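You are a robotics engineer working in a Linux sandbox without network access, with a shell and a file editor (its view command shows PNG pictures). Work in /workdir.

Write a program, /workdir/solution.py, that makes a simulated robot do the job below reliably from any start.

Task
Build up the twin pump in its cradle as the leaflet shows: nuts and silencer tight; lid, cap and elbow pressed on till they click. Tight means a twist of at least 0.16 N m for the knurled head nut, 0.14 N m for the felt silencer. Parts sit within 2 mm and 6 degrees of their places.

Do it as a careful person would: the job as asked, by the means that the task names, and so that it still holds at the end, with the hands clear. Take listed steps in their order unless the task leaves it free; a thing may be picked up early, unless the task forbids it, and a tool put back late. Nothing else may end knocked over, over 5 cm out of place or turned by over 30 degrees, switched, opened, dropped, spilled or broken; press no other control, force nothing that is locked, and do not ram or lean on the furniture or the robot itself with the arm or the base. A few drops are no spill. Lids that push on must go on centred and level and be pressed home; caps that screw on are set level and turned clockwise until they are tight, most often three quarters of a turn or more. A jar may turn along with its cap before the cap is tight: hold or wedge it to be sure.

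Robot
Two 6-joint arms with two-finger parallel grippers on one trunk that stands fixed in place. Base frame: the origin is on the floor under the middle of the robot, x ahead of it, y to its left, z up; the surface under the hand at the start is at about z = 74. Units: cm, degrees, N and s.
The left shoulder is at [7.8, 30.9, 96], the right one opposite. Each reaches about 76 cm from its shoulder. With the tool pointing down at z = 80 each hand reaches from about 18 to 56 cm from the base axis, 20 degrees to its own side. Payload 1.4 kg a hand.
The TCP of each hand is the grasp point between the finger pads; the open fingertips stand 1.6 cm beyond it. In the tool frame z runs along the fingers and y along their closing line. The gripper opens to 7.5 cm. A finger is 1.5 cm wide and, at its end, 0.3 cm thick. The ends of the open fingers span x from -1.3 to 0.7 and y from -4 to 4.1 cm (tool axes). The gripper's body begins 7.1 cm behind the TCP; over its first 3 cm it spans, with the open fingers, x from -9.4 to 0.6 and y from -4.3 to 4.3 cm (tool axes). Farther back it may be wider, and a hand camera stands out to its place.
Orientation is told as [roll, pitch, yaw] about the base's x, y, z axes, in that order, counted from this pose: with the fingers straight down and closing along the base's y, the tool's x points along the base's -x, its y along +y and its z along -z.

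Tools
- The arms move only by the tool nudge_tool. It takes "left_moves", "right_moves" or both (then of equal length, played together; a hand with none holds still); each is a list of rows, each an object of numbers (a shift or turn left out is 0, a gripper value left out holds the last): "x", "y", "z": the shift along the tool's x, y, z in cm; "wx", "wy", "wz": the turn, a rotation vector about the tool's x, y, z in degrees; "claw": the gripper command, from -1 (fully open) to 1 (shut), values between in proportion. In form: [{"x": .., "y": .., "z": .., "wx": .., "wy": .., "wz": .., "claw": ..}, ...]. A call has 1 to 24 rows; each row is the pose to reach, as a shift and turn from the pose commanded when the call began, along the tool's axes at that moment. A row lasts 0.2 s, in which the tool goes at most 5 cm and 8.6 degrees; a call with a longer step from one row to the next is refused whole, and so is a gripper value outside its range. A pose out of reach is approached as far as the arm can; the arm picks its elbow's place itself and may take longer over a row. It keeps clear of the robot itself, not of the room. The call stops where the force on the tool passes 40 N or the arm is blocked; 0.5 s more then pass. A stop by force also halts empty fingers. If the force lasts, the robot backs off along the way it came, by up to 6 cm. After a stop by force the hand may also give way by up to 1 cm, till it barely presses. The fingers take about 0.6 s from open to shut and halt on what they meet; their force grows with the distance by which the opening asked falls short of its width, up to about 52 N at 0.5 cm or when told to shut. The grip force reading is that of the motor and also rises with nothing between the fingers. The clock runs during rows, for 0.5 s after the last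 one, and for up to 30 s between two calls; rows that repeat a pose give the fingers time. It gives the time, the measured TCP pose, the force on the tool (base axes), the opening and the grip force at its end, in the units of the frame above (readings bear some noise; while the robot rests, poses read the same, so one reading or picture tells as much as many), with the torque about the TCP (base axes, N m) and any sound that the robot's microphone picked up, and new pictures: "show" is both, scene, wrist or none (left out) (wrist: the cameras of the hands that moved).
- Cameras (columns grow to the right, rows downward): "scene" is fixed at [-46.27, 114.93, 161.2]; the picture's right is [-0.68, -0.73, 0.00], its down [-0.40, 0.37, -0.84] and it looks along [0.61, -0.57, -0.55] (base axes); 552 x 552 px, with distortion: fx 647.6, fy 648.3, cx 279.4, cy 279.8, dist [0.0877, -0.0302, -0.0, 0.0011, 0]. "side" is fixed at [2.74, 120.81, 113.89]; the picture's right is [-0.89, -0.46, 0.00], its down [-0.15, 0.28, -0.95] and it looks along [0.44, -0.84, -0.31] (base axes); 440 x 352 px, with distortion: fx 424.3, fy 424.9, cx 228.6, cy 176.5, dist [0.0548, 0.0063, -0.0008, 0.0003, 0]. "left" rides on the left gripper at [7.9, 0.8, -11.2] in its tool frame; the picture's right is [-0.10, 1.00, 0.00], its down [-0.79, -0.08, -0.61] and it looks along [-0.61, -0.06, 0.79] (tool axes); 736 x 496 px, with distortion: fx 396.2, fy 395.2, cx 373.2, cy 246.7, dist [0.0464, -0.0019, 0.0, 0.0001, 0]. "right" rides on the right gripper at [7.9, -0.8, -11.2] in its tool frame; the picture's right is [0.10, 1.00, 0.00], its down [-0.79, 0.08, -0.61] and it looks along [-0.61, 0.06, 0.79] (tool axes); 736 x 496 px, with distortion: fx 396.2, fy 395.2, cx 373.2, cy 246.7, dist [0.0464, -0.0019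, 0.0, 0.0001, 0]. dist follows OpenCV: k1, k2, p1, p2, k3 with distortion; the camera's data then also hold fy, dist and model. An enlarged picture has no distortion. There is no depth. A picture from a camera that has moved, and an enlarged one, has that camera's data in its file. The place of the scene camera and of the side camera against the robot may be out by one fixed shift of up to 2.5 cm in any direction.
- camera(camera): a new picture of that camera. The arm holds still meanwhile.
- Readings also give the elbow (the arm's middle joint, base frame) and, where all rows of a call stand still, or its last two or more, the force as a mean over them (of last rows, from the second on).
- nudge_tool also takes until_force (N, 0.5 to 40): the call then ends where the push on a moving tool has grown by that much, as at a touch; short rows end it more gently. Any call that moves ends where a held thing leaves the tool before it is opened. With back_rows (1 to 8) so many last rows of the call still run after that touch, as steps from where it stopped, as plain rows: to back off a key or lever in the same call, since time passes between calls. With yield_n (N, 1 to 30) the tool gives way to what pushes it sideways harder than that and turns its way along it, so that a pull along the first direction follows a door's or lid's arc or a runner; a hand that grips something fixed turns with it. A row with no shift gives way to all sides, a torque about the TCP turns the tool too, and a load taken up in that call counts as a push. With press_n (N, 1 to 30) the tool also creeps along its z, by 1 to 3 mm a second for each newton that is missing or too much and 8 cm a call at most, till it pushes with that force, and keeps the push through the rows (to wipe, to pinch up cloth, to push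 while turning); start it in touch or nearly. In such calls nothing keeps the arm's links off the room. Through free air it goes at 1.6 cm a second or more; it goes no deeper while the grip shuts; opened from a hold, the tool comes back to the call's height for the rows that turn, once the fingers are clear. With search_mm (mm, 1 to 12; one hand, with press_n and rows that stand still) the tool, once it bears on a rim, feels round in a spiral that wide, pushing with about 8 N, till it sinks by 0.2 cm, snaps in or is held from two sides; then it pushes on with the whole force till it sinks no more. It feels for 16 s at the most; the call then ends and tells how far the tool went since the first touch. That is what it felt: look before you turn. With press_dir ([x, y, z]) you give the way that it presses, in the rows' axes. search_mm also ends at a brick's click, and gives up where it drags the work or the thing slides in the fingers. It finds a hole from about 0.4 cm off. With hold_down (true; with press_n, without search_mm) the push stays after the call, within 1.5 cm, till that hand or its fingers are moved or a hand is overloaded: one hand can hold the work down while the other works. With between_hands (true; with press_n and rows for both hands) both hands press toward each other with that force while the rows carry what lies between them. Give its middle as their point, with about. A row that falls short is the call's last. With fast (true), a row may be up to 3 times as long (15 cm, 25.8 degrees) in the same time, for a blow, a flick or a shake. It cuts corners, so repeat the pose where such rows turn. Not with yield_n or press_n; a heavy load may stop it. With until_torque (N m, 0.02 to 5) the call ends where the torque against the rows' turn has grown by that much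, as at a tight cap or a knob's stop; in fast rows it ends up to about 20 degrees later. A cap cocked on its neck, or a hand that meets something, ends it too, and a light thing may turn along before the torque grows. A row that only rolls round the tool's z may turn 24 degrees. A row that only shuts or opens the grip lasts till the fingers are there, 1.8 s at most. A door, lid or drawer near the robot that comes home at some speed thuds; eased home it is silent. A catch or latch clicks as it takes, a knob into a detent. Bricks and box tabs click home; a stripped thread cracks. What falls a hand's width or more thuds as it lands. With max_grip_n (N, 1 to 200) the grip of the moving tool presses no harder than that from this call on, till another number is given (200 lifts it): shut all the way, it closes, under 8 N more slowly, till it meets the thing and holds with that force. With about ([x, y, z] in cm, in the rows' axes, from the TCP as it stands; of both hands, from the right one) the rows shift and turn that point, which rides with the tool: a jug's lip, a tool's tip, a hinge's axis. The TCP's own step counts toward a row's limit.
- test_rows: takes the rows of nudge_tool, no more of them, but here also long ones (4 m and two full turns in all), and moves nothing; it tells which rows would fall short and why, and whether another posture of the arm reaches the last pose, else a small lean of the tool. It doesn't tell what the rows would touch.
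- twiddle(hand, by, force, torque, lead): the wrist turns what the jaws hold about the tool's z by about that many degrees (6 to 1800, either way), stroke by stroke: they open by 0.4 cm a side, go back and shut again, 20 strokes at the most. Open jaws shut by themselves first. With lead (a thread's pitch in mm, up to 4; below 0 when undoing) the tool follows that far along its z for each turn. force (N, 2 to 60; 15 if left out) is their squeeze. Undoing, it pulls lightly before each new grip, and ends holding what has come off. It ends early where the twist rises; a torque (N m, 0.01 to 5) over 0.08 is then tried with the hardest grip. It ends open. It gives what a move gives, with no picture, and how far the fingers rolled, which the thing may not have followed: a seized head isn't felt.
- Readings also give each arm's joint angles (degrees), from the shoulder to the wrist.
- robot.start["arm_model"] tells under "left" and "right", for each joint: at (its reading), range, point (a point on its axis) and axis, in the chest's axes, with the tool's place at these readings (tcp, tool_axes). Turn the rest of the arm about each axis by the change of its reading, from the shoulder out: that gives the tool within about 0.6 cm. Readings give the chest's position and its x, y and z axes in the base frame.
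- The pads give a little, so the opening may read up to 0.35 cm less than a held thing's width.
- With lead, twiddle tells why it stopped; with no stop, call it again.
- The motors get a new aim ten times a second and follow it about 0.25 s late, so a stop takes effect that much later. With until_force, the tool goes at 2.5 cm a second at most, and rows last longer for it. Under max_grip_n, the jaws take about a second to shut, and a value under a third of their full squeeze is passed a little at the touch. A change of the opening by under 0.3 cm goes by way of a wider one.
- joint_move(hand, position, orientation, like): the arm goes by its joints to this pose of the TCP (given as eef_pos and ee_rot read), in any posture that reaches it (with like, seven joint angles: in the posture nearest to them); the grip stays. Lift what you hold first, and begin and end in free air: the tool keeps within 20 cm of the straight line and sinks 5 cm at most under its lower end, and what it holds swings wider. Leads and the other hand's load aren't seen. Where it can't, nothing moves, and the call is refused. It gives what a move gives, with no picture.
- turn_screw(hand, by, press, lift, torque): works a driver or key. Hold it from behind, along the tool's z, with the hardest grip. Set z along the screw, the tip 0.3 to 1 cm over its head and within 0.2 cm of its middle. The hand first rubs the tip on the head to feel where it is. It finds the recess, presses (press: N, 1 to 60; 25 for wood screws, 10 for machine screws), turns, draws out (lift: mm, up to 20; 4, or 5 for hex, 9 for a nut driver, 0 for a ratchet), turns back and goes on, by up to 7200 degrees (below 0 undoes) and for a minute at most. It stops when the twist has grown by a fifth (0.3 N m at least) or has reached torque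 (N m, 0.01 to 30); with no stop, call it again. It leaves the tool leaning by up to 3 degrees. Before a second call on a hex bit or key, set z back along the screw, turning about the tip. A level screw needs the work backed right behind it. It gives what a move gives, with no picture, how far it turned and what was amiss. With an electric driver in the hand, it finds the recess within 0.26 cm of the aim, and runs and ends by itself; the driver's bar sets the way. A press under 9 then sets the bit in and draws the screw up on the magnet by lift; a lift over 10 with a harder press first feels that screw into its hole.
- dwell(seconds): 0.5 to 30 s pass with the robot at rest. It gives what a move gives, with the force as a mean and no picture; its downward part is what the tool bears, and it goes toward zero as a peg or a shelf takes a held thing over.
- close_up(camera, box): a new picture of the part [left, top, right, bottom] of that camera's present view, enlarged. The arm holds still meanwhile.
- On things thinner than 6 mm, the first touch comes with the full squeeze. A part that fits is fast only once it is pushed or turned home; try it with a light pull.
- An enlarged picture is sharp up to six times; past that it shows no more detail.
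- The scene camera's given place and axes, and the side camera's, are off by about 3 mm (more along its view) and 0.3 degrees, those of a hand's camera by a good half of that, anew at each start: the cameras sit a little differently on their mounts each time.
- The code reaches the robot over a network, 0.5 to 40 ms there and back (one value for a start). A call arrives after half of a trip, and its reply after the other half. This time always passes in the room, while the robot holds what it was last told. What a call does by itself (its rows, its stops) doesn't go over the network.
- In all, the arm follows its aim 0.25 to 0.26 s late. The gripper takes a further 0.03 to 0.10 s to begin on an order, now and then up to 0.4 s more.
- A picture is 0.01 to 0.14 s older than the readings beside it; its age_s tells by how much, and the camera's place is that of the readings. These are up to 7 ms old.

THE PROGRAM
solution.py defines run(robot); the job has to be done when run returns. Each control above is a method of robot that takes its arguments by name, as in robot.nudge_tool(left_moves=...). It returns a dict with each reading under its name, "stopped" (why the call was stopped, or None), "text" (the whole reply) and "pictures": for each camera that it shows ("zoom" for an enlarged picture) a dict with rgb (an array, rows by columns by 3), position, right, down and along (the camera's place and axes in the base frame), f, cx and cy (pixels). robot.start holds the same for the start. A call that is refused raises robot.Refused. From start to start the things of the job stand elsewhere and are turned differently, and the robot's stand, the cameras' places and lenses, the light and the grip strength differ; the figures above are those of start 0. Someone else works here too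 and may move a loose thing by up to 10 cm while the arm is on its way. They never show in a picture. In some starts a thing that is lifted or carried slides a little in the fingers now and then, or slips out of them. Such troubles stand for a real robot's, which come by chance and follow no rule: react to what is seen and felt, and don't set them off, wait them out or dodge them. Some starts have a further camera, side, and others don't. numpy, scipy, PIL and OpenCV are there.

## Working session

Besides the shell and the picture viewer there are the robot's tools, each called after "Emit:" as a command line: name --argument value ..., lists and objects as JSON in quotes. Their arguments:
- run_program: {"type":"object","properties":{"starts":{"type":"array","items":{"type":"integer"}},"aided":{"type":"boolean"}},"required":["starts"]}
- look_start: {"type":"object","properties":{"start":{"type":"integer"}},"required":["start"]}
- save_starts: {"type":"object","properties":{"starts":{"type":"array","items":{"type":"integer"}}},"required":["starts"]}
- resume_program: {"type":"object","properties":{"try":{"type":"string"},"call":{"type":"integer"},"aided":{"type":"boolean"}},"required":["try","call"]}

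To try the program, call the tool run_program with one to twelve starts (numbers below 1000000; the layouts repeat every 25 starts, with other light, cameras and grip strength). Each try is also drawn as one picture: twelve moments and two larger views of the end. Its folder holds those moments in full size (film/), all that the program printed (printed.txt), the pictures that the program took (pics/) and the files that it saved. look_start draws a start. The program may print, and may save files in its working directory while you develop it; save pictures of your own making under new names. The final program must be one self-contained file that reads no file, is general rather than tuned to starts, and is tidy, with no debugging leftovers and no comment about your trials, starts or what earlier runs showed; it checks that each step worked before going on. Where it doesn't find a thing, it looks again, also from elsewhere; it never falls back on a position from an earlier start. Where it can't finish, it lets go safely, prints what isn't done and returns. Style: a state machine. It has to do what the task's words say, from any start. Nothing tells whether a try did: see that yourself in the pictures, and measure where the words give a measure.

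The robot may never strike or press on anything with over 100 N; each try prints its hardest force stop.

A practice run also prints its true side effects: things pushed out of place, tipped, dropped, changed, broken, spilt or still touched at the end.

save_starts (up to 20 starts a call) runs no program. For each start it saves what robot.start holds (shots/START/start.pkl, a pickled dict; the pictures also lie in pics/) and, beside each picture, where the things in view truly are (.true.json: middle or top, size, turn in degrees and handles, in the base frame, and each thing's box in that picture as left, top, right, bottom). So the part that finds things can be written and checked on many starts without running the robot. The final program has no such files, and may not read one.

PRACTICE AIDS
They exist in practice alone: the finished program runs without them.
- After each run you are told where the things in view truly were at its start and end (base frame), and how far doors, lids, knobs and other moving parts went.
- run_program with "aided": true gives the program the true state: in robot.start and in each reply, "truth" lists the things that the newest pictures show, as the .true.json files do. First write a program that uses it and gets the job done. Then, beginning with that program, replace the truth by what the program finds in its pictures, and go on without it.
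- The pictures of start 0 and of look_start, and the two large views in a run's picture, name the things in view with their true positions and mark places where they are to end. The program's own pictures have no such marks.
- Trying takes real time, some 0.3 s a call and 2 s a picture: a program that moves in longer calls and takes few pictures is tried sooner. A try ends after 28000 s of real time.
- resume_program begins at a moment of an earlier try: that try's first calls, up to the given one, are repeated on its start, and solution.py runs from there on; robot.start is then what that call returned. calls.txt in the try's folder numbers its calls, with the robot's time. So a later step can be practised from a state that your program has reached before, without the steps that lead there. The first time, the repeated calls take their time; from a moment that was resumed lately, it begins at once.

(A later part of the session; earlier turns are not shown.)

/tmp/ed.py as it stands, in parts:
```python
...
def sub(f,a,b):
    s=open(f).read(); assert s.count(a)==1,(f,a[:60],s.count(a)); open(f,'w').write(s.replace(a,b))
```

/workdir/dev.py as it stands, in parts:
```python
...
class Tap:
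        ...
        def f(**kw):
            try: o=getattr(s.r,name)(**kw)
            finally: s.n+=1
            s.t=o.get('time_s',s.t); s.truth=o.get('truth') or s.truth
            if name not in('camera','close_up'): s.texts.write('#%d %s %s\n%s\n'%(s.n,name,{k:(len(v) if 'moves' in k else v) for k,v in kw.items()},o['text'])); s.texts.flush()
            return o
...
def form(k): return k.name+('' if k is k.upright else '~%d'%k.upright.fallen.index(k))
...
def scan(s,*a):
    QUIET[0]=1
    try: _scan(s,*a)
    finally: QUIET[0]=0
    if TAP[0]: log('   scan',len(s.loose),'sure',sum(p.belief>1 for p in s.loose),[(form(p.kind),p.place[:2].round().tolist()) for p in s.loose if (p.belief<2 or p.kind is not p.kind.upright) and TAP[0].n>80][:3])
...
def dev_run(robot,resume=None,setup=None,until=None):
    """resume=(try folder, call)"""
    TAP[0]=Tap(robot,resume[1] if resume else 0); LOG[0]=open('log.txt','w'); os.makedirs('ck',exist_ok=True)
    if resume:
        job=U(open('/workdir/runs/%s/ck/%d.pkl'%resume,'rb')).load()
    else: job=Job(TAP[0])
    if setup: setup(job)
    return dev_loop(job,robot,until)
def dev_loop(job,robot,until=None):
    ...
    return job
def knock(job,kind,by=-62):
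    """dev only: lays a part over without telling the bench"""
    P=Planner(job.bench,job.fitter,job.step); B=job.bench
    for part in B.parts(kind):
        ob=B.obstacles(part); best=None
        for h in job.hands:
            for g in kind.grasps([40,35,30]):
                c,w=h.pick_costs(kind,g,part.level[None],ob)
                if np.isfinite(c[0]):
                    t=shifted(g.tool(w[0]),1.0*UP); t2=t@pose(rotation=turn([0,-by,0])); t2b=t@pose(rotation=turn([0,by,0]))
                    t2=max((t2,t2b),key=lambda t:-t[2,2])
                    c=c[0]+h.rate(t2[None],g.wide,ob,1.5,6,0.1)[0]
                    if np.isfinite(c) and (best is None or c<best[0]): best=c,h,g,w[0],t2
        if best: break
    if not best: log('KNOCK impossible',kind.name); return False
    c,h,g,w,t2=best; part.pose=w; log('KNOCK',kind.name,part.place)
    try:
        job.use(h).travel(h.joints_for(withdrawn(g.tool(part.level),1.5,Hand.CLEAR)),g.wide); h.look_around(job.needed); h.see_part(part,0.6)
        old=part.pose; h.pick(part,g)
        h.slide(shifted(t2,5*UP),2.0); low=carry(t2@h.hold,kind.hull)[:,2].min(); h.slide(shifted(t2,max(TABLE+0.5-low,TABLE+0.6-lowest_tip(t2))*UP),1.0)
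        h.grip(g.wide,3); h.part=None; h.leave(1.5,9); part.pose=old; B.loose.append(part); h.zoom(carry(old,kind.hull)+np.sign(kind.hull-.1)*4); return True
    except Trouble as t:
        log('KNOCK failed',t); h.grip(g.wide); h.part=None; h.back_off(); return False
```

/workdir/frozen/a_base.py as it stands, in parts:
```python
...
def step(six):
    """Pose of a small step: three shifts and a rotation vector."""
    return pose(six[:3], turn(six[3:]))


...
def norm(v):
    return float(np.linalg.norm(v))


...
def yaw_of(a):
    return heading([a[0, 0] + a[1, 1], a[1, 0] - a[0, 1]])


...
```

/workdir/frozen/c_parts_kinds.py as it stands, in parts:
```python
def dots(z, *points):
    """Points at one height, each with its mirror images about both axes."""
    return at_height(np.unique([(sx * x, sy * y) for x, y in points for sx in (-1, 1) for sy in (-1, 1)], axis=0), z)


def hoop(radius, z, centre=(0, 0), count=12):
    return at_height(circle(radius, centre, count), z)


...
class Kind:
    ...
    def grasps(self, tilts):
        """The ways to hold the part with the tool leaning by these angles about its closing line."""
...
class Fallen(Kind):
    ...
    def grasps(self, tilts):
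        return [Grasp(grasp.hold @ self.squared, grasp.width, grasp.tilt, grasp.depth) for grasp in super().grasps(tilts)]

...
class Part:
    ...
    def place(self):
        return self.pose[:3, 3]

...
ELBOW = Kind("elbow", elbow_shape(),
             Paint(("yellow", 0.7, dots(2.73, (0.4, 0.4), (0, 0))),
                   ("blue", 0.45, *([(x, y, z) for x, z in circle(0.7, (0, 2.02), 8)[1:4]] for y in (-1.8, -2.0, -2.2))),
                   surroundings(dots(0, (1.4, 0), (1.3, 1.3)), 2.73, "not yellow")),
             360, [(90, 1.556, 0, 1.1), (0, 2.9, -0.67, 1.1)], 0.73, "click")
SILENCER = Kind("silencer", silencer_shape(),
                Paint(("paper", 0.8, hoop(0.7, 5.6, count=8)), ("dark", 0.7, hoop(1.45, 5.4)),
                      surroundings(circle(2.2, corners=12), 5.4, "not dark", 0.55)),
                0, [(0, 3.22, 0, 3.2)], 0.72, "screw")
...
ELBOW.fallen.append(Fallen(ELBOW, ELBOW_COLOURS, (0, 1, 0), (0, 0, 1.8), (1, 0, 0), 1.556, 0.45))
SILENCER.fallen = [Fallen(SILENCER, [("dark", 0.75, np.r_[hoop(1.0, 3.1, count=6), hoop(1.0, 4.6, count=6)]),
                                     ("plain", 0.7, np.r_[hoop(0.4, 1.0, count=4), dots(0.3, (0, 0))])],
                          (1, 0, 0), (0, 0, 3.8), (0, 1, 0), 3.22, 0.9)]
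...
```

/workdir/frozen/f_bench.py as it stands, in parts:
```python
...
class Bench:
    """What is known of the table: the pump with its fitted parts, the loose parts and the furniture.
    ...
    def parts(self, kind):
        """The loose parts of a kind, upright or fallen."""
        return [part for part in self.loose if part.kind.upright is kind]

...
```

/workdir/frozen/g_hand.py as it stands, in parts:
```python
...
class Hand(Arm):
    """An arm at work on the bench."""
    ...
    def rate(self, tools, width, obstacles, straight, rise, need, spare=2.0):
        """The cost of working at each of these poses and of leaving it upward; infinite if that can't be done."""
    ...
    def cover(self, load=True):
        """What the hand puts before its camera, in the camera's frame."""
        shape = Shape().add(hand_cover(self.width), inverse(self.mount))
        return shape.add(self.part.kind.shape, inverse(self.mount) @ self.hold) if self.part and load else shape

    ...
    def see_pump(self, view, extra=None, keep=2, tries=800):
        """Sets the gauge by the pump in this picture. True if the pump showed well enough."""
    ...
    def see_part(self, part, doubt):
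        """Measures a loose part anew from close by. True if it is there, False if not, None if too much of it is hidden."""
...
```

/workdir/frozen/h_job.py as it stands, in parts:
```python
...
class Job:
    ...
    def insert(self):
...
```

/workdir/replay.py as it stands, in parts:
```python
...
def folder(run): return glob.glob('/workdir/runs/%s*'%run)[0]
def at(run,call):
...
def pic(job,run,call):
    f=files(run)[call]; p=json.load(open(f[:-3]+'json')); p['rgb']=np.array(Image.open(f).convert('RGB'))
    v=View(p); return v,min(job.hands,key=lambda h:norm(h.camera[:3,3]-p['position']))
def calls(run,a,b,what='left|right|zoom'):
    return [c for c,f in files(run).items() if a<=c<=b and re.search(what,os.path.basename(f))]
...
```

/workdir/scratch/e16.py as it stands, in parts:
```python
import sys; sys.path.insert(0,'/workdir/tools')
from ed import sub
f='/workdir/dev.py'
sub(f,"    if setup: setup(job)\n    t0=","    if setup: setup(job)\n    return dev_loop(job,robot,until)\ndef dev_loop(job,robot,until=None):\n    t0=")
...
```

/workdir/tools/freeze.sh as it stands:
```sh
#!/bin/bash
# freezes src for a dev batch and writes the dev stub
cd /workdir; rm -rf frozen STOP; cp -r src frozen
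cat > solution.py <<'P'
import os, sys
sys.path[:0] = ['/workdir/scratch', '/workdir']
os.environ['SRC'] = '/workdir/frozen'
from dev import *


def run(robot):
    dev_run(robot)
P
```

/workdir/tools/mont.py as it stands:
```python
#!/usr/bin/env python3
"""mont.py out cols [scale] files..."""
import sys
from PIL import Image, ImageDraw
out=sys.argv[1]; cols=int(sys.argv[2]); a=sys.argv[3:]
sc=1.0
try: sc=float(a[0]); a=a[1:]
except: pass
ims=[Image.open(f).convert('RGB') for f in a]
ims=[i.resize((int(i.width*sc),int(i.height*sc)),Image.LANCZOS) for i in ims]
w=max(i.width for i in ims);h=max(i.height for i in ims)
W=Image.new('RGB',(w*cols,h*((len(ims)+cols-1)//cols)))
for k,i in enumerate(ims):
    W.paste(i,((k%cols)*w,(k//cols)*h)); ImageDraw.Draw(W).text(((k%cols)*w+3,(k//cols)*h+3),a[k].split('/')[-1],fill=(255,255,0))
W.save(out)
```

```bash
cd /workdir; sed -n '/ 84  186.7 CHOOSE/,/135  305.8 END/p' runs/030_start5/log.txt | grep -v "fit pump" | cut -c1-150 | head -70; ls runs/030_start5/ov | grep silencer | tr '\n' ' '; cat > scratch/fall2.py <<'E'
from replay import *
import dev
allf=[f for k in KINDS for f in k.fallen]
for run in sys.argv[1:]:
  n=0
  end=min(k for k in (int(os.path.basename(f)[:-4]) for f in glob.glob(folder(run)+'/ck/*.pkl')) if at(run,k).state=='choose') if 0 else 400
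  for c in calls(run,30,end,'left|right'):
    job=at(run,c)
    if job.state not in('survey','approach'): continue
    v,h=pic(job,run,c); B=job.bench; n+=1
    h.see_pump(v); B.scan(v,h.camera,h.cover(),job.needed+[f for f in allf if f.upright in job.needed])
    out=[(form(p.kind),p.place[:2].round(1).tolist(),round(yaw_of(p.pose)),round(float(p.rank),2),[form(q.kind) for q in B.loose if q is not p and norm(q.place-p.place)<8]) for p in B.loose if p.kind is not p.kind.upright]
    if out: print(run,c,out,flush=True)
  print(run,n,'pictures')
E
(timeout 300 ./py scratch/fall2.py 029_start129 029_start132 029_start136 > tmp_a.txt 2>&1 &); timeout 300 ./py scratch/fall2.py 029_start137 029_start141 029_start148 > tmp_b.txt 2>&1; sleep 10; cut -c1-220 tmp_a.txt tmp_b.txt | head -60
```

```text
  84  186.7 CHOOSE silencer  cpu 0
  84  186.7 APPROACH silencer left silencer at [31.5 13.8] tilt 20 cost 1.8 -> seat cpu 1
  86  189.8    scan 20 sure 20 []
  87  189.8    fit silencer 0.30 152 [-1.17 -0.25  0.03 -0.13  0.02  0.01]
  87  189.8    see False [31.48 13.82 74.  ] -30.00 tips [30.92 14.   86.  ]
  88  194.6    grip 7.50 -> 7.46 0.00
  90  197.5    scan 20 sure 19 [('silencer~0', [32.0, 13.0])]
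  90  197.5 CHOOSE silencer  cpu 8
  90  197.5 APPROACH silencer right silencer~0 at [31.7 13.4] tilt 40 cost 8.6 -> [25.5 -9.3] cpu 23
  92  220.1    grip 4.72 -> 4.69 0.10
  95  226.8    scan 20 sure 20 [('silencer~0', [31.0, 13.0])]
  96  226.8    fit silencer~0 0.87 160 [ 0.06 -0.02  0.02 -0.3   0.18  0.46]
  96  226.8    see False [31.47 13.42 73.99] -44.53 tips [33.69 12.14 83.75]
  97  233.3    grip 7.50 -> 7.51 0.00
  99  236.1    scan 20 sure 19 [('silencer~0', [32.0, 13.0])]
  99  236.1 CHOOSE silencer  cpu 32
  99  236.1 APPROACH silencer right silencer~0 at [31.5 13.4] tilt 48 cost 8.6 -> [25.5 -9.3] cpu 48
 100  256.2    grip 4.72 -> 4.67 0.00
 102  259.2    scan 20 sure 20 [('silencer~0', [32.0, 13.0])]
 103  259.2    fit silencer~0 0.85 140 [ 0.02 -0.12  0.03 -0.16  0.25  0.19]
 103  259.2 TAKE silencer  cpu 51
 105  264.1    fit silencer~0 0.91 148 [ 0.02  0.12 -0.06 -0.12 -0.16 -0.67]
 110  269.1    settle True [ 0.06  0.07  0.18  0.06 -0.26  0.51]
 113  271.6    settle False [0.09 0.11 0.04 0.78 0.64 0.45]
 114  272.8    grip 3.72 -> 3.71 0.10
 115  273.7    grip 0.00 -> 3.03 52.80
 117  275.9    fit silencer~0 0.97 152 [-0.05 -0.    0.11  0.05 -0.76 -0.22]
 117  275.9    hold [-0.05 -0.    0.11  0.05 -0.76 -0.22]
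 117  275.9 STAND_UP silencer  cpu 52
 120  283.3    scan 19 sure 19 []
 120  283.3    fit silencer 0.98 152 [-0.08 -0.04 -0.08 -0.36 -0.52  0.02]
 120  283.3    hold [-0.08 -0.04 -0.08 -0.36 -0.52  0.02]
 122  287.5    settle True [ 0.11  0.09  0.01  0.27 -0.23 -0.24]
 123  288.3    sink 0.35 0.33 [-17.75 -40.17   0.06  -0.07  -0.38 150.68] [-1.2 -1.4  1.5] 0
 124  289.1    sink 0.16 -0.01 [-17.75 -40.14   0.07  -0.19  -0.19 150.55] [-3.3 -3.3  3.8] 0
 125  289.8    sink 0.16 0.00 [-17.75 -40.13   0.07  -0.19  -0.19 150.55] [-3.6 -2.2  3.5] 0
 126  290.8    bear [-0. -0. -2.] [-17.73 -40.14   0.07  -0.2   -0.29 150.43] [-2.2 -1.1  2.7] 0
 127  291.7    bear [0. 0. 0.] [-17.8  -40.09   0.1   -0.15  -0.22 150.59] [ 6.9  1.4 -3.1] 0
 128  293.5    grip 3.82 -> 3.85 0.00
 129  294.5    grip 4.72 -> 4.78 0.00
 130  296.3 CHOOSE silencer  cpu 54
 130  296.3 APPROACH silencer left silencer at [25.6 -9.2] tilt 20 cost 1.8 -> seat cpu 55
 132  301.1    grip 4.72 -> 4.65 0.20
 134  305.8    scan 20 sure 20 []
 135  305.8    fit silencer 0.81 161 [ 0.    0.17  0.16 -0.06  0.33  0.04]
 135  305.8 END silencer take
0068_silencer.jpg 0070_silencer.jpg 0079_silencer.jpg 0087_silencer.jpg 0096_silencer~0.jpg 0103_silencer~0.jpg 0105_silencer~0.jpg 0117_silencer~0.jpg 0120_silencer.jpg 0135_silencer.jpg 029_start129 49 [('nut~0', [45.0, 60.3], 0, 0.44, [])]
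029_start129 51 [('nut~0', [34.1, 68.4], 92, 0.41, [])]
029_start129 31 pictures
029_start132 36 [('nut~0', [33.6, 53.1], -176, 0.36, [])]
029_start132 50 [('nut~0', [48.7, 77.0], 64, 0.49, ['capacitor'])]
029_start132 23 pictures
029_start136 44 [('capacitor~0', [28.3, 33.3], -90, 0.44, [])]
029_start137 48 [('nut~0', [50.6, 41.3], 117, 0.52, [])]
029_start137 23 pictures
029_start141 45 [('capacitor~0', [43.6, 54.4], -20, 0.47, [])]
029_start141 62 [('nut~0', [22.8, 35.0], 94, 0.32, [])]
029_start141 25 pictures
029_start148 37 [('capacitor~0', [28.3, 13.4], -89, 0.53, [])]
029_start148 44 [('nut~0', [35.4, 37.0], -60, 0.5, [])]
029_start148 50 [('nut~0', [43.2, 74.3], 21, 0.48, ['capacitor']), ('nut~0', [33.7, 68.4], 92, 0.42, ['capacitor'])]
029_start148 22 pictures
```

```bash
cd /workdir; ./py tools/mont.py tmp.png 3 0.55 runs/030_start5/ov/0096_silencer~0.jpg runs/030_start5/ov/0103_silencer~0.jpg runs/030_start5/ov/0105_silencer~0.jpg runs/030_start5/ov/0120_silencer.jpg runs/030_start5/ov/0135_silencer.jpg runs/030_start12/ov/009[0-3]_elbow~1.jpg; sed -n 392,418p src/b_vision.py
```

```text
class Paint:
    """The colours of a thing: groups of points in its frame, each with the colour that should show there.

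    A group may hold several sets of points; each of its points then needs the colour in one set only.
    """

    def __init__(self, *groups):
        self.groups = [(name, np.array(sets, float), enough) for name, enough, *sets in groups]

    def match(self, view, poses, hidden=None, count=None):
        """For poses in the camera's frame: how well the worst group fits, and the share of points in view."""
        worst, shown = np.ones(len(poses)), np.ones(len(poses))
        for name, sets, enough in self.groups[:count]:
            alive = np.flatnonzero(worst > 0.3)
            points = sets @ poses[alive, None, :3, :3].transpose(0, 1, 3, 2) + poses[alive, None, None, :3, 3]
            pixels = view.project(points)
            seen = view.holds(pixels) & (points[..., 2] > 3)
            if hidden is not None:
                cells = pixels.clip(0, view.size - 1).astype(int)
                seen &= ~hidden[cells[..., 1], cells[..., 0]]
            values, seen = view.colour(name, pixels).max(1), seen.all(1)
            mean = ((values * seen).sum(1) + 0.27) / (seen.sum(1) + 0.3)
            worst[alive] = np.minimum(worst[alive], np.minimum(mean / enough, 1) * (0.85 + 0.15 * mean))
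            shown[alive] = np.minimum(shown[alive], seen.mean(1))
        return worst, shown
```

View /workdir/tmp.png

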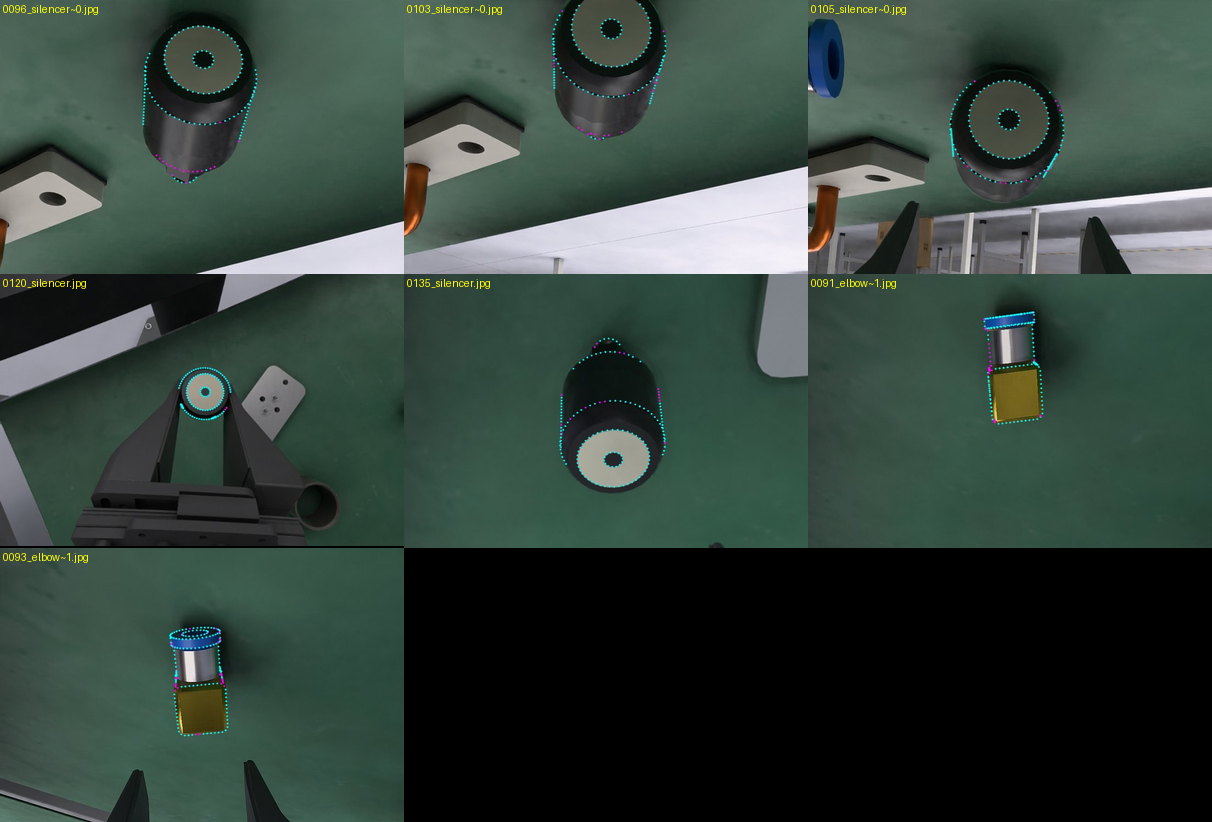

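```bash
cd /workdir; cat > scratch/e17.py <<'E'
import sys; sys.path.insert(0,'/workdir/tools')
from ed import sub
f='/workdir/src/c_parts_kinds.py'
sub(f,'''[("dark", 0.75, np.r_[hoop(1.0, 3.1, count=6), hoop(1.0, 4.6, count=6)]),
                                     ("plain", 0.7, np.r_[hoop(0.4, 1.0, count=4), dots(0.3, (0, 0))])],''',
'''[("plain", 0.75, np.r_[hoop(1.0, 3.1, count=6), hoop(1.0, 4.6, count=6)]),
                                     ("dark", 0.55, np.r_[hoop(1.3, 3.1, count=6), hoop(1.3, 4.6, count=6)]),
                                     ("plain", 0.7, np.r_[hoop(0.4, 1.0, count=4), dots(0.3, (0, 0))])],''')
f='/workdir/dev.py'
sub(f,"def knock(job,kind,by=-62):","def knock(job,kind,by=-30):")
sub(f,"kind.grasps([40,35,30])","kind.grasps([35,25,15])")
sub(f,"c=c[0]+h.rate(t2[None],g.wide,ob,1.5,6,0.1)[0]","c=c[0]+h.rate(t2[None],g.wide,ob,1.5,6,0.1)[0]+job.hands[0].random.uniform(0,2)")
E
./py scratch/e17.py; ./py - <<'E'
from replay import *
for c in (96,103,105):
    job=at('030_start5',c); v,h=pic(job,'030_start5',c); p=job.bench.parts(SILENCER)[0]
    Hand.zoom=lambda s,*a:v
    print(c,form(p.kind),h.see_part(p,0.6))
E
tools/freeze.sh; cat > solution.py <<'P'
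import os, sys
sys.path[:0] = ['/workdir/scratch', '/workdir']
os.environ['SRC'] = '/workdir/frozen'
from dev import *


def run(robot):
    start = int(os.getcwd().rpartition('start')[2])
    kind = {150: ELBOW, 153: SILENCER, 159: ELBOW, 164: SILENCER}.get(start)
    job = dev_run(robot, until=lambda j: j.steps and j.step.kind is kind)
    if job.state and kind and not os.path.exists('/workdir/STOP') and not os.path.exists('STOP'):
        knock(job, kind)
        dev_loop(job, robot)
P
```

```text
96 silencer~0 True
103 silencer~0 True
105 silencer~0 True
```

```bash
cd /workdir; nohup sh -c 'sleep 6000; touch /workdir/STOP' >/dev/null 2>&1 & echo $! > /workdir/watchdog.pid
```

```text
(no output)
```

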